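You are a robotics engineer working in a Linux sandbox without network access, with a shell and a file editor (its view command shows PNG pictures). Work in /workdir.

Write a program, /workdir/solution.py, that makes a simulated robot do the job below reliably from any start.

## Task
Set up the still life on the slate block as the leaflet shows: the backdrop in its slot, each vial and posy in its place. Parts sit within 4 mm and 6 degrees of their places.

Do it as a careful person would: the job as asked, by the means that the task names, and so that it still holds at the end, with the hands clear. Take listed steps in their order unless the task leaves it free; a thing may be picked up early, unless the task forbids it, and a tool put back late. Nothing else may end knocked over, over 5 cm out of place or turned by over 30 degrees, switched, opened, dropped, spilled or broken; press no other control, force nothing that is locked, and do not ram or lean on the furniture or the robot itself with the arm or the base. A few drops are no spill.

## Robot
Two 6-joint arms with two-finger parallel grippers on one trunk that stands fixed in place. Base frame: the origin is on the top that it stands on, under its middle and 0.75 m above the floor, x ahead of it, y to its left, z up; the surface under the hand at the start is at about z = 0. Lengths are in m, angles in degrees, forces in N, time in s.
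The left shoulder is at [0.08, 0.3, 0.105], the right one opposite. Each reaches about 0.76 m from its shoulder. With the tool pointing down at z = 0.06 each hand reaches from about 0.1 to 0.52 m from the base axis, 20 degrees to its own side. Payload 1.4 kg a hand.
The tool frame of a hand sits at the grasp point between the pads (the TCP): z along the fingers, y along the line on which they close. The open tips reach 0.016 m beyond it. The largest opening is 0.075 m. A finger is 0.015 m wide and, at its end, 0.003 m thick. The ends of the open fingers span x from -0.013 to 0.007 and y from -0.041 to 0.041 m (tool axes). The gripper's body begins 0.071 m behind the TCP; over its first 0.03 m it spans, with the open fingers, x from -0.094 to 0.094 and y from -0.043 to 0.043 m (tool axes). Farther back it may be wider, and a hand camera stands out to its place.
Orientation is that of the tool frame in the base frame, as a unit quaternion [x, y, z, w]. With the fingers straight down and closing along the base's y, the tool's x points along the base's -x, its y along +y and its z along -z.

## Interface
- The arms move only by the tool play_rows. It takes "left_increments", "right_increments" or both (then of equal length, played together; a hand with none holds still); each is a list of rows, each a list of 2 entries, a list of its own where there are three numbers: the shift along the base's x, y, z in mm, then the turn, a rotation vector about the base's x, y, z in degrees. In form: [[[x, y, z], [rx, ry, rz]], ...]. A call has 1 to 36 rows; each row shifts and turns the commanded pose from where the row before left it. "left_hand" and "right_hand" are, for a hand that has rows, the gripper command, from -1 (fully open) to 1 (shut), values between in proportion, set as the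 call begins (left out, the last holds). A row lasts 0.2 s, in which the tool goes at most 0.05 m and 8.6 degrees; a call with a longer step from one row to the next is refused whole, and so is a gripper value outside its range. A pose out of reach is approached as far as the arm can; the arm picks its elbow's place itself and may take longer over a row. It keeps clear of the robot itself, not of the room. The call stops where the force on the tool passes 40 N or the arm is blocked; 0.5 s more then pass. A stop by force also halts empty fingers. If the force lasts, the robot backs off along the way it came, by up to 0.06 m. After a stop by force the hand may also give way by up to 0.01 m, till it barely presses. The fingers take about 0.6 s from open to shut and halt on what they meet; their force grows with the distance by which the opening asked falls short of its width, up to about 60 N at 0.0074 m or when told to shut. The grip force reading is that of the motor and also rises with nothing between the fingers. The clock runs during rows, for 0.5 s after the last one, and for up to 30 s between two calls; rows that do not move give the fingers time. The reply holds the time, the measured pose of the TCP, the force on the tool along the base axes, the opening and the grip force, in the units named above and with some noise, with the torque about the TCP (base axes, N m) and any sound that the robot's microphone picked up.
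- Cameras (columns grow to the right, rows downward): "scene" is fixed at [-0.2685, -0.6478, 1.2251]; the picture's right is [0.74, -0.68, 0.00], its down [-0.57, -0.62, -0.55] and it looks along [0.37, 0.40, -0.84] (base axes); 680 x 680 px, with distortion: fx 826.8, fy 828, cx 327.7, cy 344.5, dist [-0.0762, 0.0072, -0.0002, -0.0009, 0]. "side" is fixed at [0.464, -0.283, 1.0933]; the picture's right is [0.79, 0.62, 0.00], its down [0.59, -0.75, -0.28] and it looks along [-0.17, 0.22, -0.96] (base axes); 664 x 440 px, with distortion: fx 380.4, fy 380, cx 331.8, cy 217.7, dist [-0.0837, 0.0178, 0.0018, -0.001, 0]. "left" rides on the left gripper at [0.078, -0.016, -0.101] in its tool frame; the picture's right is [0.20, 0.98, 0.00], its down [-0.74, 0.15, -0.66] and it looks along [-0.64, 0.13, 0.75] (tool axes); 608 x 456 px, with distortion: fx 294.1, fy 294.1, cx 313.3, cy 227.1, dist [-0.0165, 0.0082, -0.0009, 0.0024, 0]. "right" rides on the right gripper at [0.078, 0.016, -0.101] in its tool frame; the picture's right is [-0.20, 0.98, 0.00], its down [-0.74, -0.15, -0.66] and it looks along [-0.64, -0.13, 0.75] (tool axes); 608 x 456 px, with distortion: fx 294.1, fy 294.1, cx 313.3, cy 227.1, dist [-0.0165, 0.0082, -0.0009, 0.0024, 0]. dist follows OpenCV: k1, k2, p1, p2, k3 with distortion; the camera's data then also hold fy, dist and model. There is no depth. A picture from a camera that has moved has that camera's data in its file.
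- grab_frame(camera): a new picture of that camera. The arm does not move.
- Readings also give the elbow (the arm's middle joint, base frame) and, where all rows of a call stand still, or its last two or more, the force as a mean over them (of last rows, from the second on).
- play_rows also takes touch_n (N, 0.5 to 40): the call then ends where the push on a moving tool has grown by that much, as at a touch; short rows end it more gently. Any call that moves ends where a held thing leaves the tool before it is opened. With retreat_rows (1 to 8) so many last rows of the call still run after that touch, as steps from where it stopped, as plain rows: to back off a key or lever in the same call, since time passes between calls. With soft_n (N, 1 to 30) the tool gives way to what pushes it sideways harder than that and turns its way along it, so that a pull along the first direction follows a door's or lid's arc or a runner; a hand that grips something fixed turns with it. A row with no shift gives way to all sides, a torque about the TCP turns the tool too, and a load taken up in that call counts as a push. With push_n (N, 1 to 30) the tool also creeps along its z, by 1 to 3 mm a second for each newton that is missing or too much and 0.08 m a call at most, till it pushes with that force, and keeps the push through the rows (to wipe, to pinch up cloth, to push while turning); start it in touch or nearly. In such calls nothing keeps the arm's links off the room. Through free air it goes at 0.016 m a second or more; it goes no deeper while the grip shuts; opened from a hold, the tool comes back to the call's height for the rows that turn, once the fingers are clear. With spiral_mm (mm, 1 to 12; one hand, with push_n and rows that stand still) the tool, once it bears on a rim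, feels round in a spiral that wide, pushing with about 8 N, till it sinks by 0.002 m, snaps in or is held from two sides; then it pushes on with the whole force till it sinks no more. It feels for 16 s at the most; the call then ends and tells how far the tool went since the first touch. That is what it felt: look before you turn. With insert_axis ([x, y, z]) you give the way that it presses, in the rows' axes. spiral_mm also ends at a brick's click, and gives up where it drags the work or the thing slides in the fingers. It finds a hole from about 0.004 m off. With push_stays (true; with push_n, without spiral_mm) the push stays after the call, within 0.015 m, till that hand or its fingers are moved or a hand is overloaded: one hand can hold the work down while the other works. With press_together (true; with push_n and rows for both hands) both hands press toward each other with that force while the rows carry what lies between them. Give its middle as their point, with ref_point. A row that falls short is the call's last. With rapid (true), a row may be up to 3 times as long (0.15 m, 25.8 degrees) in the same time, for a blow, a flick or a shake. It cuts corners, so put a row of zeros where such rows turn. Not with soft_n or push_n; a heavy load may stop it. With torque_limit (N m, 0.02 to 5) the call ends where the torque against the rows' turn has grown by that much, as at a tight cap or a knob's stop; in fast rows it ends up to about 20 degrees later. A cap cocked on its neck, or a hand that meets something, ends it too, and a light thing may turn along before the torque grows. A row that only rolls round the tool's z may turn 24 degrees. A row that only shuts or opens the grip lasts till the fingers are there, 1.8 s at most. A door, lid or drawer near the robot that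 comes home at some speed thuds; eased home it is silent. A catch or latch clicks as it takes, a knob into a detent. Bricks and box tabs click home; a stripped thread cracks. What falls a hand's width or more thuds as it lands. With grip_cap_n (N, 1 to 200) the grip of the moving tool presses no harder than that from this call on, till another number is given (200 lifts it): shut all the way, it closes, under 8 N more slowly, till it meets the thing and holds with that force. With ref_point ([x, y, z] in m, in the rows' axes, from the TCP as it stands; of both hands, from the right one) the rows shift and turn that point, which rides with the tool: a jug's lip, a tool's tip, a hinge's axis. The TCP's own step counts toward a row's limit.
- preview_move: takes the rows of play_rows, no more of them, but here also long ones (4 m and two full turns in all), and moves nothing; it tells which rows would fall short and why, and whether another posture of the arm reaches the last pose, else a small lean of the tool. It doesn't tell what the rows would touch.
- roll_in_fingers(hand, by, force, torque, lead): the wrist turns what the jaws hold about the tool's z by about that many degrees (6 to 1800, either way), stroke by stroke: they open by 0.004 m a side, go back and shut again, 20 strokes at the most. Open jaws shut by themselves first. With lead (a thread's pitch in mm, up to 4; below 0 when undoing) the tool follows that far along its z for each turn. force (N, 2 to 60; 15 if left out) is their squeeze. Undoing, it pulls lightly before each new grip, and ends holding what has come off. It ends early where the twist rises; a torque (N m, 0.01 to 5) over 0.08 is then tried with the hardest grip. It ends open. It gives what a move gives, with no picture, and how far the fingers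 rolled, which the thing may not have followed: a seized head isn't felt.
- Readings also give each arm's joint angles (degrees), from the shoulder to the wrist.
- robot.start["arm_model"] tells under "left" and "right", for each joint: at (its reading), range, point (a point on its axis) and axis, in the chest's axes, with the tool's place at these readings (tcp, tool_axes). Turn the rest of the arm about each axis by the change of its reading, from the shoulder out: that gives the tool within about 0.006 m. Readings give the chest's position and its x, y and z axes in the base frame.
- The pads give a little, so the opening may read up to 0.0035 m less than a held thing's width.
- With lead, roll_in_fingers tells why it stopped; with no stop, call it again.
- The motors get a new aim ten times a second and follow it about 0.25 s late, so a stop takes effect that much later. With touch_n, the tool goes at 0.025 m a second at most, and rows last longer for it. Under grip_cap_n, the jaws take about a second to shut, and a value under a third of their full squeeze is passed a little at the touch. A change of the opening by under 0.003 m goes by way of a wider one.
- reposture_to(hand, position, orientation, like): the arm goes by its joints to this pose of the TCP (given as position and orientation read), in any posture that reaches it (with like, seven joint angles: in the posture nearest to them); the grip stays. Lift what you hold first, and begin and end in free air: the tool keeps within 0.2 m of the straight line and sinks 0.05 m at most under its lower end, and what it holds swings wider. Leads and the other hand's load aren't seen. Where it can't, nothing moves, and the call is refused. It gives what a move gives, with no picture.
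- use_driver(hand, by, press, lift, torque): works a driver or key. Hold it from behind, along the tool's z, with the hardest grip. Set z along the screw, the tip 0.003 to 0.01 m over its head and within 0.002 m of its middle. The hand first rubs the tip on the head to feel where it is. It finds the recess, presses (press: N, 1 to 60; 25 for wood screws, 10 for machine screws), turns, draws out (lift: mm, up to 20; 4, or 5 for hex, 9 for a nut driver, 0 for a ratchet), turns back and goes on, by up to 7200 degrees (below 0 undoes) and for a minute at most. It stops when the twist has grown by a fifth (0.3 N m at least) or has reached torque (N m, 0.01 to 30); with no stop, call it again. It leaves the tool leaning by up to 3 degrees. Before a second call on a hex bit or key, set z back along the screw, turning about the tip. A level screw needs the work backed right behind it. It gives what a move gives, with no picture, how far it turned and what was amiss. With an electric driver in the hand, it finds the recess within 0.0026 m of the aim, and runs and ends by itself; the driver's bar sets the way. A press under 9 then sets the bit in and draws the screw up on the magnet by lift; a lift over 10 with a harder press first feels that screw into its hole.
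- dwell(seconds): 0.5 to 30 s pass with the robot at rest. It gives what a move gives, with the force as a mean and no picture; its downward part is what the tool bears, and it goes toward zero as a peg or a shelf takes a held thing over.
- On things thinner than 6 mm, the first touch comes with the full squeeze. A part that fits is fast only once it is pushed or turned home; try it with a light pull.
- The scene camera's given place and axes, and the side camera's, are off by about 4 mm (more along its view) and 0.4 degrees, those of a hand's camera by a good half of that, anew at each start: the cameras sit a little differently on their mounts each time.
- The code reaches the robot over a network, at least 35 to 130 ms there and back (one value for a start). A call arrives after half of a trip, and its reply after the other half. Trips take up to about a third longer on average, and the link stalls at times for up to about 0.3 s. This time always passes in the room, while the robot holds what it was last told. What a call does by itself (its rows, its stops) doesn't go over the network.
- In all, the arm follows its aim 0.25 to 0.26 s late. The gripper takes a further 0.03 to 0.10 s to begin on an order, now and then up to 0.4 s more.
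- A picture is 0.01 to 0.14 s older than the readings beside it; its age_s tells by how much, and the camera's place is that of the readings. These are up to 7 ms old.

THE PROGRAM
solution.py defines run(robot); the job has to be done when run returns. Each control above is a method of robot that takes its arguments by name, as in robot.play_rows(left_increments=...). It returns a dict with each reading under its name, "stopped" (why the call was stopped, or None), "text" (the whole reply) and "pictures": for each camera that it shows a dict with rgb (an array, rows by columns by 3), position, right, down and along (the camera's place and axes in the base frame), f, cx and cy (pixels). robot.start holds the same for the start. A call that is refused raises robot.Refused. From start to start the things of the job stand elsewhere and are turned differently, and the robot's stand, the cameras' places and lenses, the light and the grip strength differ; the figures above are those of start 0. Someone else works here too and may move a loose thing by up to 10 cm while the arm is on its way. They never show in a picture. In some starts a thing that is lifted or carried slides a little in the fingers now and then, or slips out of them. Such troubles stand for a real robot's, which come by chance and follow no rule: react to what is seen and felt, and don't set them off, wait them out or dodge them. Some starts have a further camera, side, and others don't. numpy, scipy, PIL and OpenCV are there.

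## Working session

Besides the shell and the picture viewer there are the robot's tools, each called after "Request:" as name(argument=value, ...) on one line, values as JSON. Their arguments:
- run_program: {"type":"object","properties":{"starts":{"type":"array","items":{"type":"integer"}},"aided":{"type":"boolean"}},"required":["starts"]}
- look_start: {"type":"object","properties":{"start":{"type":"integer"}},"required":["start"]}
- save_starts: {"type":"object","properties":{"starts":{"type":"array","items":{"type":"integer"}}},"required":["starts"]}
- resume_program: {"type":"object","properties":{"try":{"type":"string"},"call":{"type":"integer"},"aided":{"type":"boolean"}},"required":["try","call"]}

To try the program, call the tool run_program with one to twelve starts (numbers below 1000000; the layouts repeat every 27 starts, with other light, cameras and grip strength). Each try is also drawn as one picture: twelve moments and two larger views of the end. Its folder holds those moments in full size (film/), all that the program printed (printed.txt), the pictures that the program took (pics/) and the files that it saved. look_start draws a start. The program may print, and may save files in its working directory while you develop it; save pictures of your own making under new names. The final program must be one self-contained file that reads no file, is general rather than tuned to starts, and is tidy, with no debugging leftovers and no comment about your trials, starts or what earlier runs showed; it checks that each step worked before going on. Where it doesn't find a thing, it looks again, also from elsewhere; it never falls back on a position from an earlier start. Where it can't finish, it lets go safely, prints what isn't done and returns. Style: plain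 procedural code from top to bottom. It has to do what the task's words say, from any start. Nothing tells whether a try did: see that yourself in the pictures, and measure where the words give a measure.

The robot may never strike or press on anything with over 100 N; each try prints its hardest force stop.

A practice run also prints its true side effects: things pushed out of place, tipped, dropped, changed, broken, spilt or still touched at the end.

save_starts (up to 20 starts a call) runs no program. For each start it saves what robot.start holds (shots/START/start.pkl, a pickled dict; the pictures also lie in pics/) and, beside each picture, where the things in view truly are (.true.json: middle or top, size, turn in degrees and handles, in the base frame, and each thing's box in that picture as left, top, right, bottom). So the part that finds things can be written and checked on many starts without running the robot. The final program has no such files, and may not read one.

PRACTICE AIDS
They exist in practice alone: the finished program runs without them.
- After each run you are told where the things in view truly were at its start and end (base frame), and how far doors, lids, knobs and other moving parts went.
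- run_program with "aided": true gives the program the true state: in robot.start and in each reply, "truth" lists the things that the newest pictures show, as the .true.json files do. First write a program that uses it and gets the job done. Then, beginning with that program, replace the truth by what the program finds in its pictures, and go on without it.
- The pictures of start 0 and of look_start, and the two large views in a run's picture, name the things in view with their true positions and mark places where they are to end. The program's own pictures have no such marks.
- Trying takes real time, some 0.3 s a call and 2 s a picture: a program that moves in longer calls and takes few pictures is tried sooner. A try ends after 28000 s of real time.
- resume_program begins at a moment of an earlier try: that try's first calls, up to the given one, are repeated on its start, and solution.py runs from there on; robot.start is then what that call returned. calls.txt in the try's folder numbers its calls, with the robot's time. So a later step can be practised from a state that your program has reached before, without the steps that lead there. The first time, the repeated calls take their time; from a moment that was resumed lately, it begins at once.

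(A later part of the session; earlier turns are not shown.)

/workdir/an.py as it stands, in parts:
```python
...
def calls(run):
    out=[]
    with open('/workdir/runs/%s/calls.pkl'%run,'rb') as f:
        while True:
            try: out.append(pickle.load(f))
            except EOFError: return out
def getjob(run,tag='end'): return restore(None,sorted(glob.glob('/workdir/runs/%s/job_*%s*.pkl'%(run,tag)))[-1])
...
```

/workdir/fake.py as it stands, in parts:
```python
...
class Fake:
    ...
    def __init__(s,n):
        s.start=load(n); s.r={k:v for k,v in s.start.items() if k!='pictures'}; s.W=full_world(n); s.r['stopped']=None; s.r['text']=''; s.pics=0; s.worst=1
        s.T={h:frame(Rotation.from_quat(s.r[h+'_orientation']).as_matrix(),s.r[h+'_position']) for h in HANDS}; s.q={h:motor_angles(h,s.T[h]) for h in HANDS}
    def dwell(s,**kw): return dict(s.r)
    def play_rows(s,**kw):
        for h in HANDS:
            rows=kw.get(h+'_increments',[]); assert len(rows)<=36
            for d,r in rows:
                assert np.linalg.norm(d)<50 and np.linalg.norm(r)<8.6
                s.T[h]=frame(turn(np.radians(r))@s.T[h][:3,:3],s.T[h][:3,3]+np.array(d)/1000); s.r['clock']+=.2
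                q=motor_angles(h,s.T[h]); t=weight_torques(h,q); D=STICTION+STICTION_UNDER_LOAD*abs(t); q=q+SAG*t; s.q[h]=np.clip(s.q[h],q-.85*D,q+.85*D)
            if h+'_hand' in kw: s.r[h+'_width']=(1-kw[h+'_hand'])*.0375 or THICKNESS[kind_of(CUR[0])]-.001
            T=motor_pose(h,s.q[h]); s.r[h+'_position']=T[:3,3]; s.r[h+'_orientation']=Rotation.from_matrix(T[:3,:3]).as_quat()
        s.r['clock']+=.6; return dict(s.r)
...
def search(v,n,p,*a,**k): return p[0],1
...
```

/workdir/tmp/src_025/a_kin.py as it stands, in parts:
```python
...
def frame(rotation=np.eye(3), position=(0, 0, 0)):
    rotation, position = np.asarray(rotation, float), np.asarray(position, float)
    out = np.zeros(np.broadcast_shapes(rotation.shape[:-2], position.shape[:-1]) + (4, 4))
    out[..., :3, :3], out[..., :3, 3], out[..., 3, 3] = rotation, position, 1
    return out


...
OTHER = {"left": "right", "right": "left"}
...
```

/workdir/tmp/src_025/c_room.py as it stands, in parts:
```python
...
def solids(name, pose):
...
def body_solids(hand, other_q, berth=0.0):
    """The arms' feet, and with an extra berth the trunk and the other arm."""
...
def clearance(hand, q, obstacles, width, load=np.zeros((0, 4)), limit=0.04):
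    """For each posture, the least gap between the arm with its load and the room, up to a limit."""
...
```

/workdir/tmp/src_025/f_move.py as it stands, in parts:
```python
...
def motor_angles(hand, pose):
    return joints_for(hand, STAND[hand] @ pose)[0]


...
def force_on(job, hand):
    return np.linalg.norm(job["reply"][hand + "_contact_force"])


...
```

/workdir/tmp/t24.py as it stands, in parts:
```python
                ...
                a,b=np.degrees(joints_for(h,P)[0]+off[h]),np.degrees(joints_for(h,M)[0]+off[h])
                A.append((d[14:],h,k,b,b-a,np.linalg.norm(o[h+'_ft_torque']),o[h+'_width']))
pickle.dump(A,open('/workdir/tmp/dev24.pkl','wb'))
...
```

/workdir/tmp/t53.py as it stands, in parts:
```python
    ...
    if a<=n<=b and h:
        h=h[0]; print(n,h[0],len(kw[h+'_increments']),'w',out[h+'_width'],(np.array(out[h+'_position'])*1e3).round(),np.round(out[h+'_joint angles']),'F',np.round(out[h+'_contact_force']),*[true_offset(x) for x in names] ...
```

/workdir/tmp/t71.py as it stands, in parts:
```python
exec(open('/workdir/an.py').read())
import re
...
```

Request:
run_program(starts=[165,170,177,173,163,168,187,180,188], aided=true)

```text
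start 165: the program ran to its end; ended at 1183 s after 583 calls; force stops 1, the hardest at 40 N; side effects: none; picture: runs/025_start165/film.png
truly, at the start (base frame, m): slate block middle [0.436, -0.149, 0.015], turned 5.0 degrees; backdrop board middle [0.268, 0.134, 0.116], turned -55.0 degrees; short glass vial middle [0.323, -0.288, 0.028], turned 80.0 degrees; pink dried posy middle [0.549, -0.417, 0.02], turned -63.0 degrees; medium glass vial middle [0.294, -0.061, 0.036], turned -83.0 degrees; yellow dried posy middle [0.487, -0.448, 0.02], turned -63.0 degrees; tall glass vial middle [0.18, 0.018, 0.044], turned -47.0 degrees; teal dried posy middle [0.611, -0.385, 0.02], turned -63.0 degrees; slotted block middle [0.27, 0.135, 0.013], turned -55.0 degrees; still life leaflet middle [0.582, 0.034, 0.133], turned -45.0 degrees; stem rest middle [0.515, -0.35, 0.007], turned -63.0 degrees
truly, at the end (base frame, m): slate block middle [0.437, -0.149, 0.015], turned 5.0 degrees; backdrop board middle [0.433, -0.118, 0.118], turned -175.0 degrees; short glass vial middle [0.503, -0.161, 0.036], turned 58.0 degrees; pink dried posy middle [0.502, -0.16, 0.118], turned 90.0 degrees; medium glass vial middle [0.374, -0.173, 0.044], turned 12.0 degrees; yellow dried posy middle [0.373, -0.173, 0.118], turned 48.0 degrees; tall glass vial middle [0.438, -0.167, 0.052], turned -114.0 degrees; teal dried posy middle [0.437, -0.166, 0.118], turned 84.0 degrees; slotted block middle [0.27, 0.135, 0.013], turned -55.0 degrees; stem rest middle [0.515, -0.35, 0.007], turned -63.0 degrees
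the right arm was stopped: stopped in row 2 (right hand): the force on the tool passed its limit at 40 N (the readings are from after the stop); the commanded pose is now the measured one
the right arm was stopped: stopped in row 26 (right hand): the arm was blocked; the commanded pose is now the measured one
the right arm was stopped: stopped in row 14 (right hand): the arm was blocked; the commanded pose is now the measured one
The still life is set up.

start 170: the program ran to its end; ended at 813 s after 403 calls; force stops 0; side effects: none; picture: runs/025_start170/film.png
truly, at the start (base frame, m): slate block middle [0.316, -0.24, 0.015], turned 173.0 degrees; backdrop board middle [0.45, 0.032, 0.116], turned -118.0 degrees; short glass vial middle [0.332, -0.123, 0.028], turned -56.0 degrees; pink dried posy middle [0.336, -0.427, 0.02], turned -92.0 degrees; medium glass vial middle [0.325, 0.139, 0.036], turned -123.0 degrees; yellow dried posy middle [0.266, -0.425, 0.02], turned -92.0 degrees; tall glass vial middle [0.294, 0.206, 0.044], turned -101.0 degrees; teal dried posy middle [0.405, -0.429, 0.02], turned -92.0 degrees; stem rest middle [0.338, -0.352, 0.007], turned -92.0 degrees; slotted block middle [0.451, 0.031, 0.013], turned -118.0 degrees; clear pane middle [0.276, 0.663, 0.095], turned -90.0 degrees; slotted block middle [0.277, 0.663, 0.013], turned -90.0 degrees
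truly, at the end (base frame, m): slate block middle [0.316, -0.24, 0.015], turned 173.0 degrees; backdrop board middle [0.312, -0.272, 0.118], turned 173.0 degrees; short glass vial middle [0.254, -0.215, 0.036], turned -47.0 degrees; pink dried posy middle [0.255, -0.215, 0.118], turned -18.0 degrees; medium glass vial middle [0.382, -0.23, 0.044], turned 128.0 degrees; yellow dried posy middle [0.382, -0.229, 0.118], turned -31.0 degrees; tall glass vial middle [0.318, -0.222, 0.052], turned -123.0 degrees; teal dried posy middle [0.319, -0.222, 0.118], turned -43.0 degrees; stem rest middle [0.338, -0.352, 0.007], turned -92.0 degrees; clear pane middle [0.276, 0.663, 0.095], turned -90.0 degrees; slotted block middle [0.451, 0.031, 0.013], turned -118.0 degrees; still life leaflet middle [0.629, -0.171, 0.133], turned -90.0 degrees
The still life is set up.

start 177: the program ran to its end; ended at 1118 s after 531 calls; force stops 0; side effects: none; picture: runs/025_start177/film.png
truly, at the start (base frame, m): slate block middle [0.256, 0.213, 0.015], turned -154.0 degrees; backdrop board middle [0.437, 0.369, 0.117], turned -105.0 degrees; short glass vial middle [0.262, 0.464, 0.028], turned -102.0 degrees; pink dried posy middle [0.333, -0.284, 0.02], turned -93.0 degrees; medium glass vial middle [0.278, -0.017, 0.036], turned -22.0 degrees; yellow dried posy middle [0.263, -0.28, 0.02], turned -93.0 degrees; tall glass vial middle [0.257, 0.328, 0.044], turned -67.0 degrees; teal dried posy middle [0.403, -0.288, 0.02], turned -93.0 degrees; stem rest middle [0.337, -0.21, 0.007], turned -93.0 degrees; slotted block middle [0.444, 0.369, 0.014], turned -105.0 degrees; still life leaflet middle [0.628, 0.044, 0.133], turned -89.0 degrees
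truly, at the end (base frame, m): slate block middle [0.256, 0.213, 0.015], turned -154.0 degrees; backdrop board middle [0.269, 0.184, 0.118], turned -154.0 degrees; short glass vial middle [0.19, 0.201, 0.036], turned -137.0 degrees; pink dried posy middle [0.189, 0.202, 0.118], turned 25.0 degrees; medium glass vial middle [0.307, 0.257, 0.044], turned -55.0 degrees; yellow dried posy middle [0.309, 0.257, 0.118], turned -52.0 degrees; tall glass vial middle [0.248, 0.229, 0.052], turned -76.0 degrees; teal dried posy middle [0.247, 0.23, 0.118], turned -60.0 degrees; stem rest middle [0.337, -0.209, 0.007], turned -93.0 degrees; slotted block middle [0.443, 0.368, 0.013], turned -106.0 degrees
The still life is set up.

start 173: the program ran to its end; ended at 893 s after 447 calls; force stops 0; side effects: none; picture: runs/025_start173/film.png
truly, at the start (base frame, m): slate block middle [0.329, -0.171, 0.015], turned -90.0 degrees; backdrop board middle [0.469, 0.136, 0.116], turned -109.0 degrees; short glass vial middle [0.486, -0.266, 0.028], turned -106.0 degrees; pink dried posy middle [0.392, -0.446, 0.02], turned -107.0 degrees; medium glass vial middle [0.321, 0.224, 0.036], turned -42.0 degrees; yellow dried posy middle [0.325, -0.425, 0.02], turned -107.0 degrees; tall glass vial middle [0.369, 0.146, 0.044], turned -90.0 degrees; teal dried posy middle [0.459, -0.467, 0.02], turned -107.0 degrees; slotted block middle [0.471, 0.135, 0.013], turned -109.0 degrees; stem rest middle [0.415, -0.374, 0.007], turned -107.0 degrees; clear pane middle [0.276, 0.663, 0.095], turned -90.0 degrees
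truly, at the end (base frame, m): slate block middle [0.329, -0.171, 0.015], turned -90.0 degrees; backdrop board middle [0.36, -0.171, 0.118], turned -90.0 degrees; short glass vial middle [0.311, -0.236, 0.036], turned -55.0 degrees; pink dried posy middle [0.311, -0.236, 0.118], turned 71.0 degrees; medium glass vial middle [0.311, -0.106, 0.044], turned 64.0 degrees; yellow dried posy middle [0.31, -0.106, 0.118], turned -25.0 degrees; tall glass vial middle [0.311, -0.172, 0.052], turned -145.0 degrees; teal dried posy middle [0.31, -0.171, 0.118], turned 78.0 degrees; stem rest middle [0.415, -0.374, 0.007], turned -107.0 degrees; slotted block middle [0.47, 0.136, 0.013], turned -109.0 degrees; clear pane middle [0.276, 0.663, 0.095], turned -90.0 degrees; still life leaflet middle [0.63, -0.183, 0.133], turned -90.0 degrees
The still life is set up.

start 163: the program ran to its end; ended at 1162 s after 543 calls; force stops 0; side effects: none; picture: runs/025_start163/film.png
truly, at the start (base frame, m): slate block middle [0.304, -0.091, 0.015], turned 145.0 degrees; backdrop board middle [0.245, 0.095, 0.116], turned -44.0 degrees; short glass vial middle [0.139, 0.039, 0.028], turned -156.0 degrees; pink dried posy middle [0.475, -0.343, 0.02], turned -36.0 degrees; medium glass vial middle [0.138, -0.102, 0.036], turned 17.0 degrees; yellow dried posy middle [0.434, -0.399, 0.02], turned -36.0 degrees; tall glass vial middle [0.178, 0.076, 0.044], turned -46.0 degrees; teal dried posy middle [0.517, -0.287, 0.02], turned -36.0 degrees; stem rest middle [0.415, -0.299, 0.007], turned -36.0 degrees; slotted block middle [0.247, 0.096, 0.013], turned -44.0 degrees; still life leaflet middle [0.502, 0.066, 0.133], turned -46.0 degrees
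truly, at the end (base frame, m): slate block middle [0.304, -0.091, 0.015], turned 145.0 degrees; backdrop board middle [0.286, -0.117, 0.118], turned -35.0 degrees; short glass vial middle [0.262, -0.039, 0.036], turned 103.0 degrees; pink dried posy middle [0.263, -0.04, 0.118], turned -53.0 degrees; medium glass vial middle [0.368, -0.114, 0.044], turned -73.0 degrees; yellow dried posy middle [0.368, -0.112, 0.118], turned -89.0 degrees; tall glass vial middle [0.315, -0.077, 0.052], turned -49.0 degrees; teal dried posy middle [0.314, -0.077, 0.118], turned -112.0 degrees; stem rest middle [0.415, -0.299, 0.007], turned -36.0 degrees; slotted block middle [0.249, 0.096, 0.013], turned -43.0 degrees; still life leaflet middle [0.502, 0.066, 0.133], turned -46.0 degrees
The still life is set up.

start 168: the program ran to its end; ended at 1169 s after 557 calls; force stops 0; side effects: none; picture: runs/025_start168/film.png
truly, at the start (base frame, m): slate block middle [0.335, -0.269, 0.015], turned 39.0 degrees; backdrop board middle [0.294, 0.091, 0.116], turned -48.0 degrees; short glass vial middle [0.303, -0.097, 0.028], turned -143.0 degrees; pink dried posy middle [0.62, -0.359, 0.02], turned -28.0 degrees; medium glass vial middle [0.19, -0.048, 0.036], turned -70.0 degrees; yellow dried posy middle [0.587, -0.42, 0.02], turned -28.0 degrees; tall glass vial middle [0.238, 0.05, 0.044], turned -34.0 degrees; teal dried posy middle [0.654, -0.297, 0.02], turned -28.0 degrees; stem rest middle [0.555, -0.323, 0.007], turned -28.0 degrees; slotted block middle [0.296, 0.092, 0.013], turned -48.0 degrees; still life leaflet middle [0.512, 0.082, 0.133], turned -45.0 degrees
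truly, at the end (base frame, m): slate block middle [0.335, -0.269, 0.015], turned 39.0 degrees; backdrop board middle [0.316, -0.245, 0.118], turned -141.0 degrees; short glass vial middle [0.397, -0.242, 0.036], turned -52.0 degrees; pink dried posy middle [0.399, -0.242, 0.118], turned 81.0 degrees; medium glass vial middle [0.296, -0.323, 0.044], turned -102.0 degrees; yellow dried posy middle [0.297, -0.322, 0.118], turned 45.0 degrees; tall glass vial middle [0.346, -0.283, 0.052], turned -17.0 degrees; teal dried posy middle [0.346, -0.284, 0.118], turned 65.0 degrees; slotted block middle [0.296, 0.092, 0.013], turned -48.0 degrees; still life leaflet middle [0.512, 0.082, 0.133], turned -45.0 degrees; stem rest middle [0.554, -0.323, 0.007], turned -28.0 degrees
The still life is set up.

start 187: the program ran to its end; ended at 1131 s after 562 calls; force stops 0; side effects: none; picture: runs/025_start187/film.png
truly, at the start (base frame, m): slate block middle [0.381, -0.235, 0.015], turned 34.0 degrees; backdrop board middle [0.286, 0.019, 0.116], turned -35.0 degrees; short glass vial middle [0.263, -0.062, 0.028], turned 130.0 degrees; pink dried posy middle [0.552, -0.371, 0.02], turned -65.0 degrees; medium glass vial middle [0.407, -0.072, 0.036], turned -138.0 degrees; yellow dried posy middle [0.488, -0.401, 0.02], turned -65.0 degrees; tall glass vial middle [0.256, 0.161, 0.044], turned -69.0 degrees; teal dried posy middle [0.615, -0.341, 0.02], turned -65.0 degrees; slotted block middle [0.287, 0.021, 0.013], turned -35.0 degrees; still life leaflet middle [0.527, 0.076, 0.133], turned -47.0 degrees; stem rest middle [0.519, -0.303, 0.007], turned -65.0 degrees
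truly, at the end (base frame, m): slate block middle [0.381, -0.235, 0.015], turned 34.0 degrees; backdrop board middle [0.363, -0.209, 0.118], turned -146.0 degrees; short glass vial middle [0.445, -0.214, 0.036], turned -121.0 degrees; pink dried posy middle [0.446, -0.214, 0.118], turned 67.0 degrees; medium glass vial middle [0.338, -0.286, 0.044], turned -8.0 degrees; yellow dried posy middle [0.338, -0.287, 0.118], turned 38.0 degrees; tall glass vial middle [0.391, -0.25, 0.052], turned -66.0 degrees; teal dried posy middle [0.393, -0.25, 0.118], turned 77.0 degrees; stem rest middle [0.519, -0.303, 0.007], turned -65.0 degrees; slotted block middle [0.287, 0.022, 0.013], turned -36.0 degrees; still life leaflet middle [0.527, 0.076, 0.133], turned -47.0 degrees
The still life is set up.

start 180: the program ran to its end; ended at 825 s after 392 calls; force stops 0; side effects: none; picture: runs/025_start180/film.png
truly, at the start (base frame, m): slate block middle [0.426, -0.118, 0.015], turned -81.0 degrees; backdrop board middle [0.552, 0.207, 0.116], turned -126.0 degrees; short glass vial middle [0.489, 0.095, 0.028], turned -78.0 degrees; pink dried posy middle [0.366, -0.383, 0.02], turned -104.0 degrees; medium glass vial middle [0.327, -0.11, 0.036], turned 161.0 degrees; yellow dried posy middle [0.298, -0.367, 0.02], turned -104.0 degrees; tall glass vial middle [0.45, 0.16, 0.044], turned -83.0 degrees; teal dried posy middle [0.434, -0.4, 0.02], turned -104.0 degrees; slotted block middle [0.554, 0.206, 0.013], turned -126.0 degrees; stem rest middle [0.384, -0.31, 0.007], turned -104.0 degrees
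truly, at the end (base frame, m): slate block middle [0.426, -0.118, 0.015], turned -81.0 degrees; backdrop board middle [0.456, -0.113, 0.118], turned 99.0 degrees; short glass vial middle [0.418, -0.185, 0.036], turned 7.0 degrees; pink dried posy middle [0.418, -0.184, 0.118], turned 81.0 degrees; medium glass vial middle [0.398, -0.057, 0.044], turned 170.0 degrees; yellow dried posy middle [0.399, -0.056, 0.118], turned -22.0 degrees; tall glass vial middle [0.408, -0.121, 0.052], turned -112.0 degrees; teal dried posy middle [0.408, -0.12, 0.118], turned 87.0 degrees; stem rest middle [0.384, -0.31, 0.007], turned -104.0 degrees; slotted block middle [0.554, 0.206, 0.013], turned -126.0 degrees
The still life is set up.

start 188: the program ran to its end; ended at 1149 s after 587 calls; force stops 0; side effects: none; picture: runs/025_start188/film.png
truly, at the start (base frame, m): slate block middle [0.299, 0.196, 0.015], turned 158.0 degrees; backdrop board middle [0.459, 0.428, 0.116], turned -68.0 degrees; short glass vial middle [0.306, 0.364, 0.028], turned 10.0 degrees; pink dried posy middle [0.431, -0.193, 0.02], turned -122.0 degrees; medium glass vial middle [0.448, 0.298, 0.036], turned -115.0 degrees; yellow dried posy middle [0.371, -0.156, 0.02], turned -122.0 degrees; tall glass vial middle [0.381, 0.432, 0.044], turned -93.0 degrees; teal dried posy middle [0.49, -0.23, 0.02], turned -122.0 degrees; stem rest middle [0.47, -0.129, 0.007], turned -122.0 degrees; slotted block middle [0.462, 0.429, 0.013], turned -68.0 degrees; clear pane middle [0.276, 0.963, 0.095], turned -90.0 degrees; slotted block middle [0.277, 0.963, 0.013], turned -90.0 degrees
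truly, at the end (base frame, m): slate block middle [0.299, 0.196, 0.015], turned 158.0 degrees; backdrop board middle [0.287, 0.168, 0.118], turned -22.0 degrees; short glass vial middle [0.246, 0.237, 0.036], turned -28.0 degrees; pink dried posy middle [0.245, 0.237, 0.118], turned -55.0 degrees; medium glass vial middle [0.366, 0.189, 0.044], turned 92.0 degrees; yellow dried posy middle [0.368, 0.188, 0.118], turned -81.0 degrees; tall glass vial middle [0.305, 0.213, 0.052], turned -166.0 degrees; teal dried posy middle [0.305, 0.215, 0.118], turned -70.0 degrees; slotted block middle [0.482, 0.439, 0.013], turned -51.0 degrees; stem rest middle [0.47, -0.129, 0.007], turned -122.0 degrees; still life leaflet middle [0.635, 0.205, 0.133], turned -93.0 degrees
The still life is set up.
```

```bash
cd /workdir; grep -c "" runs/025*/dev.txt | head -3; grep -n "TROUBLE\|STOPPED\|BUG\|no travel\|LAY ASIDE" runs/025*/dev.txt | cut -c1-260; cat tmp/d.sh; cat an.py
```

```text
runs/025_start163/dev.txt:190
runs/025_start165/dev.txt:214
runs/025_start168/dev.txt:198
runs/025_start165/dev.txt:9:[44 117s cpu28] STOPPED stopped in row 19 (right hand): the arm was blocked; the commanded pose is now the measured one
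runs/025_start165/dev.txt:10:[62 150s cpu35] STOPPED stopped in row 22 (right hand): the arm was blocked; the commanded pose is now the measured one
runs/025_start165/dev.txt:11:[67 158s cpu38] STOPPED stopped in row 19 (right hand): the arm was blocked; the commanded pose is now the measured one
runs/025_start165/dev.txt:49:[197 423s cpu91] STOPPED stopped in row 2 (right hand): the force on the tool passed its limit at 40 N (the readings are from after the stop); the commanded pose is now the measured one
runs/025_start165/dev.txt:50:[197 423s cpu91] TROUBLE the right arm was stopped: stopped in row 2 (right hand): the force on the tool passed its limit at 40 N (the readings are from after the stop); the commanded pose is now the measured one ['work_on', 'bring
runs/025_start165/dev.txt:54:[216 464s cpu95] STOPPED stopped in row 26 (right hand): the arm was blocked; the commanded pose is now the measured one
runs/025_start165/dev.txt:55:[216 464s cpu95] TROUBLE the right arm was stopped: stopped in row 26 (right hand): the arm was blocked; the commanded pose is now the measured one ['work_on', 'bring', 'set_in', 'approach', 'travel'] 
runs/025_start165/dev.txt:95:[290 608s cpu115] STOPPED stopped in row 14 (right hand): the arm was blocked; the commanded pose is now the measured one
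runs/025_start165/dev.txt:96:[290 608s cpu115] TROUBLE the right arm was stopped: stopped in row 14 (right hand): the arm was blocked; the commanded pose is now the measured one ['work_on', 'bring', 'reach_and_grip', 'approach', 'travel'] 
runs/025_start165/dev.txt:106:[335 707s cpu133] STOPPED stopped in row 18 (right hand): the arm was blocked; the commanded pose is now the measured one
runs/025_start165/dev.txt:108:[337 711s cpu134] STOPPED stopped in row 11 (right hand): the arm was blocked; the commanded pose is now the measured one
runs/025_start165/dev.txt:111:[340 722s cpu137] STOPPED stopped in row 1 (right hand): the arm was blocked; the commanded pose is now the measured one
awk -v a=$2 -v b=$3 '{n=substr($1,2)+0} n>=a&&n<=b' /workdir/runs/$1/dev.txt | grep -v "bystander\|saved\|inspect" | grep -E "${4:-.}" | sed 's/ cpu[0-9]*//; s/  */ /g' | cut -c1-${5:-230}
import sys,os,glob; sys.path[:0]=['/workdir']
from tools import load,true_world,perr,mont,read_joints,NAMES
import re as _re
for _f in sorted(glob.glob('/workdir/src/[a-z]_*.py')): exec(compile(_re.sub(r'^from [a-z]_\w+ import \*','',open(_f).read(),flags=_re.M),_f,'exec'))
exec(open('/workdir/dev.py').read())
os.makedirs('/workdir/tmp/dry',exist_ok=True); os.chdir('/workdir/tmp/dry')
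def calls(run):
    out=[]
    with open('/workdir/runs/%s/calls.pkl'%run,'rb') as f:
        while True:
            try: out.append(pickle.load(f))
            except EOFError: return out
def getjob(run,tag='end'): return restore(None,sorted(glob.glob('/workdir/runs/%s/job_*%s*.pkl'%(run,tag)))[-1])
def img(v): return np.ascontiguousarray(cv2.imread(v['dir']+'/'+v['file'])[...,::-1])
def overlay(v,name,pose,size=300,text='',bl=()):
    S=fine_outline(name,pose,v); P=np.vstack([s[0] for s in S]); uv=project(v,apply(pose,P)); im=img(v)
    ok=(uv>0).all(1)&(uv<im.shape[1::-1]).all(1)
    if not ok.any(): return np.zeros((size,size,3),np.uint8)
    c=(uv[ok].min(0)+uv[ok].max(0))/2; r=max((uv[ok].max(0)-uv[ok].min(0)).max()*.6,15); k=size/2/r
    A=np.array([[k,0,size/2-k*c[0]],[0,k,size/2-k*c[1]]]); out=cv2.warpAffine(im,A,(size,size),flags=cv2.INTER_CUBIC)
    if 'rgb' not in v: revive(v)
    _,e,_,seen,found=trace(v,inverse(v['pose'])@pose,S,2)
    seen&=in_sight(v['pose'][:3,3],apply(pose,P),bl,(P[:,2]>.031)&(name=='block'))
    for p,q,s,f in zip(uv[ok],e[ok],seen[ok],found[ok]):
        col=(0,0,255) if not s else (0,255,0) if f and np.linalg.norm(p-q)<.9 else (255,0,0)
        cv2.circle(out,tuple(np.round((A@np.r_[p,1])*8).astype(int).tolist()),8,col,-1,cv2.LINE_AA,3)
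    cv2.putText(out,text,(2,12),0,.42,(255,255,0),1); return out
```

View /workdir/runs/025_start165/film.png

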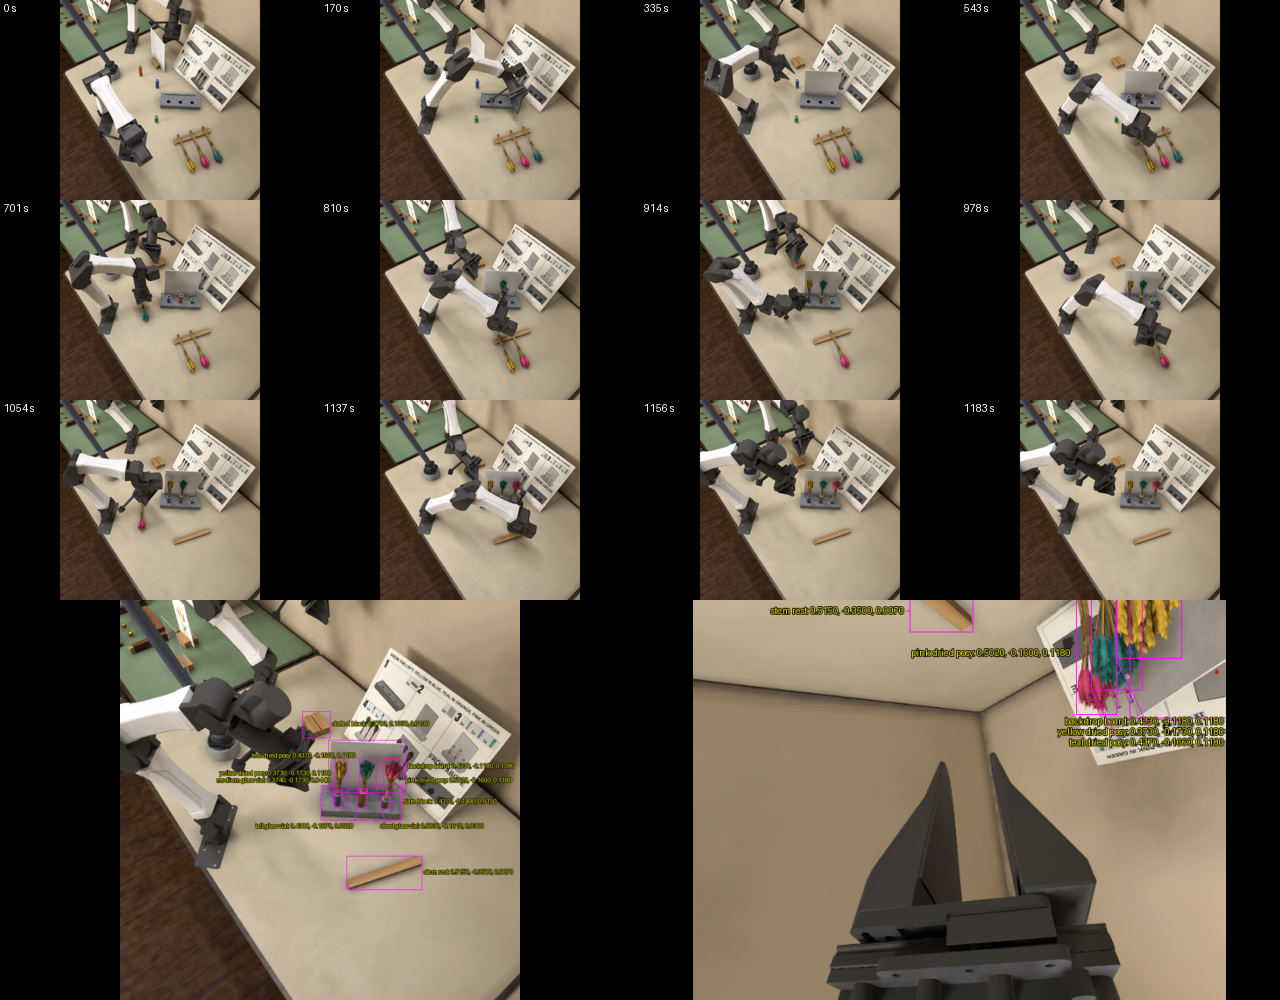

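```bash
cd /workdir && cat > tmp/t74.py <<'E'
exec(open('/workdir/an.py').read())
run=sys.argv[1]; job=getjob(run)
C=calls(run); prev=None
for i,(n,k,kw,out) in enumerate(C):
    if k!='play_rows': continue
    if out.get('stopped'):
        h='right' if 'right_increments' in kw else 'left'
        r=np.array(kw[h+'_increments'])
        print(n,h,len(r),'t %.1f->%.1f'%(prev['clock'],out['clock']),out['stopped'][:60])
        print('    joints',prev[h+'_joint angles'],'->',out[h+'_joint angles'],'F',out[h+'_contact_force'],'T',out[h+'_ft_torque'])
        P=frame(Rotation.from_quat(out[h+'_orientation']).as_matrix(),out[h+'_position']); q=motor_angles(h,P)
        o=OTHER[h]; qo=motor_angles(o,frame(Rotation.from_quat(out[o+'_orientation']).as_matrix(),out[o+'_position']))
        print('    pos',prev[h+'_position'],'->',out[h+'_position'],'q',np.degrees(q).round(0),'body gap',clearance(h,q,body_solids(h,qo),out[h+'_width'],limit=.2).round(3),'all',clearance(h,q,[s for nm in ('table','leaflet','block') for s in solids(nm,job['world'][nm])],out[h+'_width'],limit=.2).round(3))
        row=int(_re.search(r'row (\d+)',out['stopped'])[1])
        print('    rows',[(round(np.linalg.norm(a)),round(np.linalg.norm(b),1)) for a,b in r[max(row-4,0):row+1].tolist()].__repr__().replace('np.float64',''))
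    prev=out
E
python tmp/t74.py 025_start165; grep -l STOPPED runs/0*/dev.txt
```

```text
44 right 19 t 111.9->116.8 stopped in row 19 (right hand): the arm was blocked; the com
    joints [41.7, -19.4, 0.0, 121.2, 31.7, 129.9, 6.1] -> [85.4, -13.7, 0.0, 157.9, -15.1, 170.0, -84.3] F [-1.5, 1.1, -1.5] T [-0.02, -0.02, 0.02]
    pos [0.3548, -0.1756, 0.1904] -> [0.2461, -0.1215, 0.1568] q [ 85. -14.  68. -15. -80. -84.] body gap [0.04] all [0.04]
    rows [(7, (4.2)), (3, (1.6)), (0, (0.0)), (4, (1.3))]
62 right 22 t 141.8->150.1 stopped in row 22 (right hand): the arm was blocked; the com
    joints [9.1, -31.6, 0.0, 158.5, -22.2, 80.6, 79.2] -> [133.9, -39.6, 0.0, 136.5, 72.5, 143.6, 114.6] F [0.3, 0.4, 0.6] T [-0.01, 0.03, -0.01]
    pos [0.3795, -0.178, 0.1644] -> [0.03, -0.11, 0.1405] q [134. -40.  47.  73. -54. 115.] body gap [0.06] all [0.07]
    rows [(12, (3.9)), (5, (1.5)), (0, (0.0)), (6, (1.3))]
67 right 19 t 150.1->158.2 stopped in row 19 (right hand): the arm was blocked; the com
    joints [133.9, -39.6, 0.0, 136.5, 72.5, 143.6, 114.6] -> [79.2, -40.7, 0.0, 159.5, -3.0, 159.0, 86.8] F [-0.9, 0.9, 0.1] T [0.0, 0.05, 0.0]
    pos [0.03, -0.11, 0.1405] -> [0.2435, -0.0831, 0.1616] q [ 79. -41.  69.  -3. -69.  87.] body gap [0.05] all [0.11]
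    rows [(7, (3.8)), (3, (1.4)), (0, (0.0)), (5, (0.4))]
197 right 21 t 421.7->422.6 stopped in row 2 (right hand): the force on the tool passed 
    joints [9.2, 27.9, 0.0, 28.8, 63.8, 45.5, -12.5] -> [9.6, 30.5, 0.0, 30.8, 63.8, 45.4, -11.8] F [4.0, 1.7, 2.2] T [0.0, 0.06, 0.02]
    pos [0.5014, -0.1169, 0.3848] -> [0.5129, -0.1118, 0.3529] q [ 10.  31. -60.  64.  45. -12.] body gap [0.1] all [0.12]
    rows [(22, (7.0)), (20, (5.7)), (21, (6.4))]
216 right 26 t 457.8->464.4 stopped in row 26 (right hand): the arm was blocked; the com
    joints [50.7, 22.7, 0.0, 98.0, 65.3, 48.2, 70.1] -> [2.3, -13.5, 0.0, 49.1, 29.3, 54.4, 76.6] F [0.1, -0.5, -4.0] T [-0.01, -0.03, -0.02]
    pos [0.1597, 0.0454, 0.1068] -> [0.278, -0.1596, 0.6651] q [  2. -13. -41.  30.  35.  77.] body gap [0.06] all [0.07]
    rows [(29, (5.0)), (29, (5.0)), (28, (5.0)), (28, (5.0))]
290 right 14 t 604.2->608.2 stopped in row 14 (right hand): the arm was blocked; the com
    joints [-4.4, 22.6, 0.0, 101.8, 37.2, 48.1, 103.8] -> [-15.0, 43.8, 0.0, 39.9, 59.7, 96.5, 61.6] F [-2.2, 0.9, -1.6] T [0.0, 0.02, -0.04]
    pos [0.4909, -0.19, 0.1025] -> [0.6144, -0.4282, 0.1741] q [-15.  44. -51.  60.  -7.  62.] body gap [0.11] all [0.14]
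    rows [(21, (4.5)), (8, (1.7)), (0, (0.0)), (12, (1.6))]
335 right 18 t 700.1->707.3 stopped in row 18 (right hand): the arm was blocked; the com
    joints [40.6, -20.9, 0.0, 132.7, 62.7, 107.5, 108.5] -> [98.7, -31.1, 0.0, 134.3, 64.5, 129.4, 84.4] F [-0.1, -0.5, 0.8] T [0.01, 0.01, 0.02]
    pos [0.2285, -0.1689, 0.0736] -> [0.1033, -0.1105, 0.1077] q [ 99. -31.  44.  65. -39.  85.] body gap [0.06] all [0.09]
    rows [(3, (4.2)), (1, (1.6)), (0, (0.0)), (3, (1.3))]
337 right 11 t 707.3->711.3 stopped in row 11 (right hand): the arm was blocked; the com
    joints [98.7, -31.1, 0.0, 134.3, 64.5, 129.4, 84.4] -> [95.8, -24.4, 0.0, 125.8, 58.2, 115.3, 34.1] F [-0.3, 0.4, 0.1] T [0.02, 0.0, -0.02]
    pos [0.1033, -0.1105, 0.1077] -> [0.0871, -0.0857, 0.123] q [ 96. -24.  36.  58. -25.  34.] body gap [0.06] all [0.07]
    rows [(4, (4.2)), (2, (1.6)), (0, (0.0)), (6, (0.9))]
340 right 1 t 720.4->721.9 stopped in row 1 (right hand): the arm was blocked; the comm
    joints [95.8, -24.4, 0.0, 125.8, 58.2, 115.3, 34.1] -> [95.8, -24.4, 0.0, 125.8, 58.2, 115.3, 34.1] F [-0.1, 0.4, 0.1] T [0.0, -0.02, 0.03]
    pos [0.0872, -0.0857, 0.1229] -> [0.0871, -0.0856, 0.1229] q [ 96. -24.  36.  58. -25.  34.] body gap [0.06] all [0.07]
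    rows [(0, (0.0))]
runs/009_start4/dev.txt
runs/012_start3/dev.txt
runs/014_start1/dev.txt
runs/014_start26/dev.txt
runs/014_start6/dev.txt
runs/016_start30/dev.txt
runs/020_start50/dev.txt
runs/024_start146/dev.txt
runs/024_start80/dev.txt
runs/025_start165/dev.txt
```

```bash
cd /workdir && for r in 016_start30 020_start50 024_start146 024_start80; do echo $r; python tmp/t74.py $r 2>&1 | cut -c1-220; done; python - <<'E'
exec(open('/workdir/an.py').read())
C=calls('025_start165')
for n,k,kw,out in C:
    if n in (44,340): print(n,kw if n==340 else '',out['text'][:900])
E
```

```text
016_start30
169 right 21 t 377.9->383.2 stopped in row 21 (right hand): the arm was blocked; the com
    joints [-11.8, -8.0, 0.0, 135.6, -25.6, 22.0, 10.0] -> [42.6, -16.3, 0.0, 162.8, -68.3, 47.6, -86.7] F [-0.7, 0.4, 0.6] T [-0.01, 0.05, 0.01]
    pos [0.4165, -0.2144, 0.1953] -> [0.266, -0.002, 0.2311] q [ 43. -16.  73. -68.  42. -87.] body gap [0.06] all [0.14]
    rows [(15, (4.1)), (5, (1.5)), (0, (0.0)), (5, (1.2))]
663 right 23 t 1383.8->1393.4 stopped in row 23 (right hand): the arm was blocked; the com
    joints [-11.8, 6.9, 0.0, 119.0, 30.5, 38.3, -31.0] -> [20.8, -15.6, 0.0, 74.2, -8.6, 99.9, 3.3] F [0.1, 0.2, -0.1] T [0.0, 0.02, -0.04]
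    pos [0.4052, -0.2532, 0.0782] -> [0.3854, -0.2046, 0.6574] q [ 21. -16. -16.  -9. -10.   3.] body gap [0.05] all [0.13]
    rows [(9, (2.7)), (30, (4.0)), (30, (4.0)), (40, (5.7))]
020_start50
326 right 27 t 637.6->643.0 stopped in row 24 (right hand): the held thing left the tool
    joints [26.1, 17.4, 0.0, 72.0, 61.0, 83.5, -41.3] -> [62.1, 27.4, 0.0, 69.5, 78.4, 66.1, -107.5] F [0.0, -1.1, -1.6] T [0.01, 0.09, -0.01]
    pos [0.4542, -0.1178, 0.1918] -> [0.2332, 0.0894, 0.1284] q [  62.   27.  -21.   78.   24. -108.] body gap [0.07] all [0.12]
    rows [(26, (4.8)), (27, (5.5)), (26, (5.2)), (16, (3.3)), (6, (1.2))]
024_start146
597 right 30 t 1209.7->1213.3 stopped in row 16 (right hand): the held thing left the tool
    joints [23.1, 11.4, 0.0, 72.9, 37.4, 98.4, -23.9] -> [50.1, 11.4, 0.0, 73.6, 60.9, 120.4, -65.6] F [0.1, -2.9, -2.0] T [-0.02, 0.03, -0.02]
    pos [0.527, -0.1465, 0.2904] -> [0.412, -0.0644, 0.2712] q [ 50.  11. -16.  61. -30. -66.] body gap [0.07] all [0.1]
    rows [(10, (5.1)), (10, (5.1)), (10, (5.1)), (10, (5.1)), (10, (5.1))]
024_start80
62 right 30 t 173.7->180.4 stopped in row 27 (right hand): the arm was blocked; the com
    joints [39.5, -9.3, 0.0, 140.5, -2.5, 34.3, -40.8] -> [-27.9, 25.3, 0.0, 110.3, 78.4, 13.7, -14.1] F [0.7, -2.7, -1.3] T [-0.02, 0.01, 0.02]
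    pos [0.2373, 0.0034, 0.104] -> [0.349, -0.2733, 0.1318] q [-28.  26.  20.  79.  76. -14.] body gap [0.06] all [0.06]
    rows [(17, (4.8)), (33, (6.7)), (33, (6.7)), (22, (4.3)), (8, (1.6))]
545 right 17 t 1172.7->1178.8 stopped in row 15 (right hand): the arm was blocked (hand on
    joints [-0.1, -35.4, 0.0, 98.0, 67.1, 88.6, -1.0] -> [-26.1, 8.1, 0.0, 118.9, 6.9, 25.6, -86.6] F [-1.3, 1.2, -2.4] T [0.06, -0.26, 0.02]
    pos [0.2738, -0.2968, 0.2986] -> [0.4957, -0.3674, 0.1365] q [-26.   8.  29.   7.  64. -86.] body gap [0.07] all [0.08]
    rows [(20, (6.7)), (18, (6.7)), (11, (4.3)), (4, (1.6)), (0, (0.0))]
569 right 13 t 1232.3->1233.6 stopped in row 4 (right hand): the arm was blocked; the comm
    joints [-18.6, 17.3, 0.0, 112.7, 14.9, 83.9, -15.8] -> [-21.3, 25.6, 0.0, 95.7, 28.5, 85.8, -21.7] F [2.2, 1.0, 0.7] T [-0.09, 0.04, -0.01]
    pos [0.4679, -0.4315, 0.0242] -> [0.4873, -0.4713, 0.0381] q [-21.  26.   6.  28.   4. -22.] body gap [0.03] all [0.03]
    rows [(27, (5.6)), (27, (5.6)), (8, (0.0)), (8, (0.1)), (8, (0.2))]
648 left 26 t 1406.2->1411.0 stopped in row 21 (left hand): the held thing left the tool;
    joints [-11.6, -7.7, 0.0, 87.5, 12.9, 124.7, -76.2] -> [-43.5, -12.8, 0.0, 101.6, 23.4, 90.6, -25.1] F [-0.3, -1.0, -1.9] T [-0.07, 0.04, -0.03]
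    pos [0.4265, 0.5074, 0.4501] -> [0.3452, 0.5988, 0.2999] q [ 44. -13.  12.  23.   1.  25.] body gap [0.06] all [0.13]
    rows [(20, (5.3)), (19, (5.3)), (19, (5.2)), (18, (5.3)), (17, (5.3))]
975 right 19 t 2153.5->2158.2 stopped in row 14 (right hand): the arm was blocked (forearm
    joints [2.4, -1.8, 0.0, 110.5, 70.8, 28.1, -53.6] -> [53.0, -48.5, 0.0, 121.8, 62.6, 95.8, 40.0] F [0.2, 1.0, -0.3] T [0.0, -0.01, -0.03]
    pos [0.2929, -0.1604, 0.1635] -> [0.1618, -0.1463, 0.21] q [ 53. -49.  32.  63.  -6.  40.] body gap [0.04] all [0.04]
    rows [(9, (6.7)), (9, (6.8)), (12, (4.0)), (16, (3.6)), (16, (3.9))]
976 right 13 t 2158.2->2159.6 stopped in row 4 (right hand): the arm was blocked (forearm 
    joints [53.0, -48.5, 0.0, 121.8, 62.6, 95.8, 40.0] -> [53.2, -48.4, 0.0, 122.2, 62.1, 100.1, 40.1] F [1.1, -0.4, 0.0] T [0.0, -0.03, -0.03]
    pos [0.1618, -0.1463, 0.21] -> [0.1725, -0.1521, 0.2087] q [ 53. -48.  32.  62. -10.  40.] body gap [0.04] all [0.04]
    rows [(4, (1.9)), (8, (3.7)), (10, (4.6)), (11, (4.6)), (12, (4.7))]
44  clock: 116.8
left_position: [0.2742, 0.2975, 0.298]
left_orientation: [-0.02, 0.908, -0.011, 0.419]
left_contact_force: [-0.7, -0.3, 1.1]
left_ft_torque: [-0.02, 0.01, 0.01]
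left_width: 0.0303
left_grasp_force: 0.1
left_joint angles: [-0.1, -34.8, 0.0, 97.5, 67.7, 89.7, 2.5]
left_elbow: [-0.071, 0.3002, 0.322]
right_position: [0.2461, -0.1215, 0.1568]
right_orientation: [0.664, -0.338, 0.577, -0.335]
right_contact_force: [-1.5, 1.1, -1.5]
right_ft_torque: [-0.02, -0.02, 0.02]
right_width: 0.0303
right_grasp_force: 0.1
right_joint angles: [85.4, -13.7, 0.0, 157.9, -15.1, 170.0, -84.3]
right_elbow: [0.057, -0.3421, 0.3621]
right joints allow a turn about the tool's z of: [210.0, -30.0]
chest position: [0.0001, -0.0, 0.105]
chest axes: [[1.0, 0.0, 0.0], [0.0, 1.0, 0.0], [0.0, 0.0, 1.0]]
stops so far: 1
stopped in row 19 (right hand): the arm was blocked; the commanded pose is now the measur
340 {'right_increments': [[[0.0, 0.0, 0.0], [0.0, 0.0, 0.0]]], 'right_hand': 0.1466666666666666} clock: 721.9
left_position: [0.27, 0.2981, 0.2994]
left_orientation: [-0.022, 0.903, -0.016, 0.43]
left_contact_force: [-0.2, -0.1, -1.0]
left_mean force: [-0.21, -0.2, -0.2]
left_ft_torque: [-0.01, -0.02, -0.03]
left_width: 0.0303
left_grasp_force: 0.0
left_joint angles: [-1.0, -36.5, 0.0, 98.6, 67.0, 88.7, 2.4]
left_elbow: [-0.0769, 0.2981, 0.3168]
right_position: [0.0871, -0.0856, 0.1229]
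right_orientation: [-0.459, 0.844, 0.066, 0.268]
right_contact_force: [-0.1, 0.4, 0.1]
right_mean force: [0.01, 0.11, 0.0]
right_ft_torque: [0.0, -0.02, 0.03]
right_width: 0.0321
right_grasp_force: 0.0
right_joint angles: [95.8, -24.4, 0.0, 125.8, 58.2, 115.3, 34.1]
right_elbow: [0.069, -0.3889, 0.3449]
right joints allow a turn about the tool's z of: [80.0, -170.0]
chest position: [0.0001, -0.0, 0.105]
chest axes: [[1.0, 0.0, 0.0], [0.0, 1.0, 0.0], [0.0, 0.0, 1.0]]
stops so far: 9, the hardest at 40
```

```bash
cd /workdir && grep -h "STOPPED" runs/0*/dev.txt | grep -o "blocked ([^)]*)" | sort | uniq -c; grep "STOPPED" runs/024_start80/dev.txt | cut -c1-200; sh tmp/d.sh 024_start80 520 572; sh tmp/d.sh 024_start80 955 990; python - <<'E'
exec(open('/workdir/an.py').read())
C=calls('025_start165')
for n,k,kw,out in C:
    if n in (44,340,197,216): print(n,out['text'][out['text'].index('stops so far'):][:600])
C=calls('024_start80')
for n,k,kw,out in C:
    if n in (545,975,976): print(n,out['text'][out['text'].index('stops so far'):][:600], out['left_joint angles'],out['right_elbow'],out['left_position'])
E
```

```text
      2 blocked (forearm on something outside)
      1 blocked (hand on something outside)
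[62 180s cpu36] STOPPED stopped in row 27 (right hand): the arm was blocked; the commanded pose is now the measured one
[545 1179s cpu193] STOPPED stopped in row 15 (right hand): the arm was blocked (hand on something outside); the commanded pose is now the measured one
[569 1234s cpu198] STOPPED stopped in row 4 (right hand): the arm was blocked; the commanded pose is now the measured one
[648 1411s cpu228] STOPPED stopped in row 21 (left hand): the held thing left the tool; the commanded pose is now the measured one
[975 2158s cpu382] STOPPED stopped in row 14 (right hand): the arm was blocked (forearm on something outside); the commanded pose is now the measured one
[976 2160s cpu382] STOPPED stopped in row 4 (right hand): the arm was blocked (forearm on something outside); the commanded pose is now the measured one
[527 1136s] measured pink 6 in tool [ 2.45 0.04 0.82 0.08 -0.63 0.13] sd [3.69 0.74 2.64 0.64 1.2 0.57] firm true err [ 0.7 1.2 -0.8] tilt 28.2/28
[527 1136s] firm [ 0.58 -0.34 0.57 0.03 -0.24 0.02] true err [ 2.4 1. -1.5] tilt 27.8/28
[527 1136s] LAY ASIDE pink [ 550.25 -391.65 12.57] [-0.99 0.11 0.11]
[534 1160s] TROUBLE to be found again: pink posy ['work_on'] 
[539 1162s] try pink [ 552. -387. 6.] [-0.99 0.09 0.08] [0, 1, 0, 1]
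[539 1162s] try pink [ 554. -385. 20.] [-1. 0.08 0. ] [0, 1, 0, 1]
[539 1162s] FOUND pink [ 550.59 -389.9 5.39] [-0.99 0.11 0.09] true err [ 3. 4.1 -0.3] tilt 84.9/85
[545 1179s] STOPPED stopped in row 15 (right hand): the arm was blocked (hand on something outside); the commanded pose is now the measured one
[545 1179s] no travel ck
[548 1185s] confirmed pink true err [ 3.2 4.1 -0.8] tilt 84.6/85
[548 1185s] PLAN pink 0.012 right (4,109,-42) [ 0.45 -0.32 0.01]
[566 1229s] TROUBLE the right hand doesn't get to the pink posy ['work_on', 'bring', 'reach_and_grip'] 
[569 1234s] STOPPED stopped in row 4 (right hand): the arm was blocked; the commanded pose is now the measured one
[571 1241s] PLAN pink 0.011 right (6,106,-68) [ 0.36 -0.21 0.01]
[964 2124s] measured pink 2 in tool [0. 0. 0. 0. 0. 0.] sd [8. 1. 8. 0.69 5.73 0.69] firm true err [-0.1 -0. 0.5] tilt 0.3/0
[964 2124s] firm [0. 0. 0. 0. 0. 0.] true err [-0.1 -0. 0.5] tilt 0.3/0
[975 2158s] STOPPED stopped in row 14 (right hand): the arm was blocked (forearm on something outside); the commanded pose is now the measured one
[975 2158s] no travel raise RuntimeError(trouble)
[976 2160s] STOPPED stopped in row 4 (right hand): the arm was blocked (forearm on something outside); the commanded pose is now the measured one
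[976 2160s] no travel 
[976 2160s] measured pink 5 in tool [ 0.64 -0.08 -1.26 -0.06 0.28 -0.08] sd [3.13 0.71 3.4 0.57 0.63 0.61] firm true err [2.2 0.9 1. ] tilt 10.4/11
[976 2160s] firm [-0.08 -0.16 -0.26 -0.11 0.17 -0.13] true err [ 2.1 0.8 -0.2] tilt 10.5/11
[976 2160s] PLAN pink 0.014 left held None
[986 2179s] measured pink 2 in tool [0. 0. 0. 0. 0. 0.] sd [8. 1. 8. 0.69 5.73 0.69] firm true err [-0.3 0.5 2.5] tilt 0.6/1
[986 2179s] firm [0. 0. 0. 0. 0. 0.] true err [-0.3 0.5 2.5] tilt 0.6/1
44 stops so far: 1
stopped in row 19 (right hand): the arm was blocked; the commanded pose is now the measured one
197 stops so far: 4, the hardest at 40 N
stopped in row 2 (right hand): the force on the tool passed its limit at 40 N (the readings are from after the stop); the commanded pose is now the measured one
216 stops so far: 5, the hardest at 40 N
stopped in row 26 (right hand): the arm was blocked; the commanded pose is now the measured one
340 stops so far: 9, the hardest at 40 N
stopped in row 1 (right hand): the arm was blocked; the commanded pose is now the measured one
545 stops so far: 2
stopped in row 15 (right hand): the arm was blocked (hand on something outside); the commanded pose is now the measured one [-0.5, -35.2, 0.0, 97.6, 67.6, 88.2, -0.3] [0.111, -0.3252, 0.3658] [0.2732, 0.2969, 0.2991]
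975 stops so far: 4
stopped in row 14 (right hand): the arm was blocked (forearm on something outside); the commanded pose is now the measured one [44.0, 7.6, 0.0, 87.6, 78.6, 56.4, 97.7] [-0.0471, -0.442, 0.2801] [0.2083, -0.022, 0.2175]
976 stops so far: 5
stopped in row 4 (right hand): the arm was blocked (forearm on something outside); the commanded pose is now the measured one [44.0, 7.6, 0.0, 87.6, 78.6, 56.4, 97.7] [-0.0458, -0.4419, 0.28] [0.2084, -0.022, 0.2175]
```

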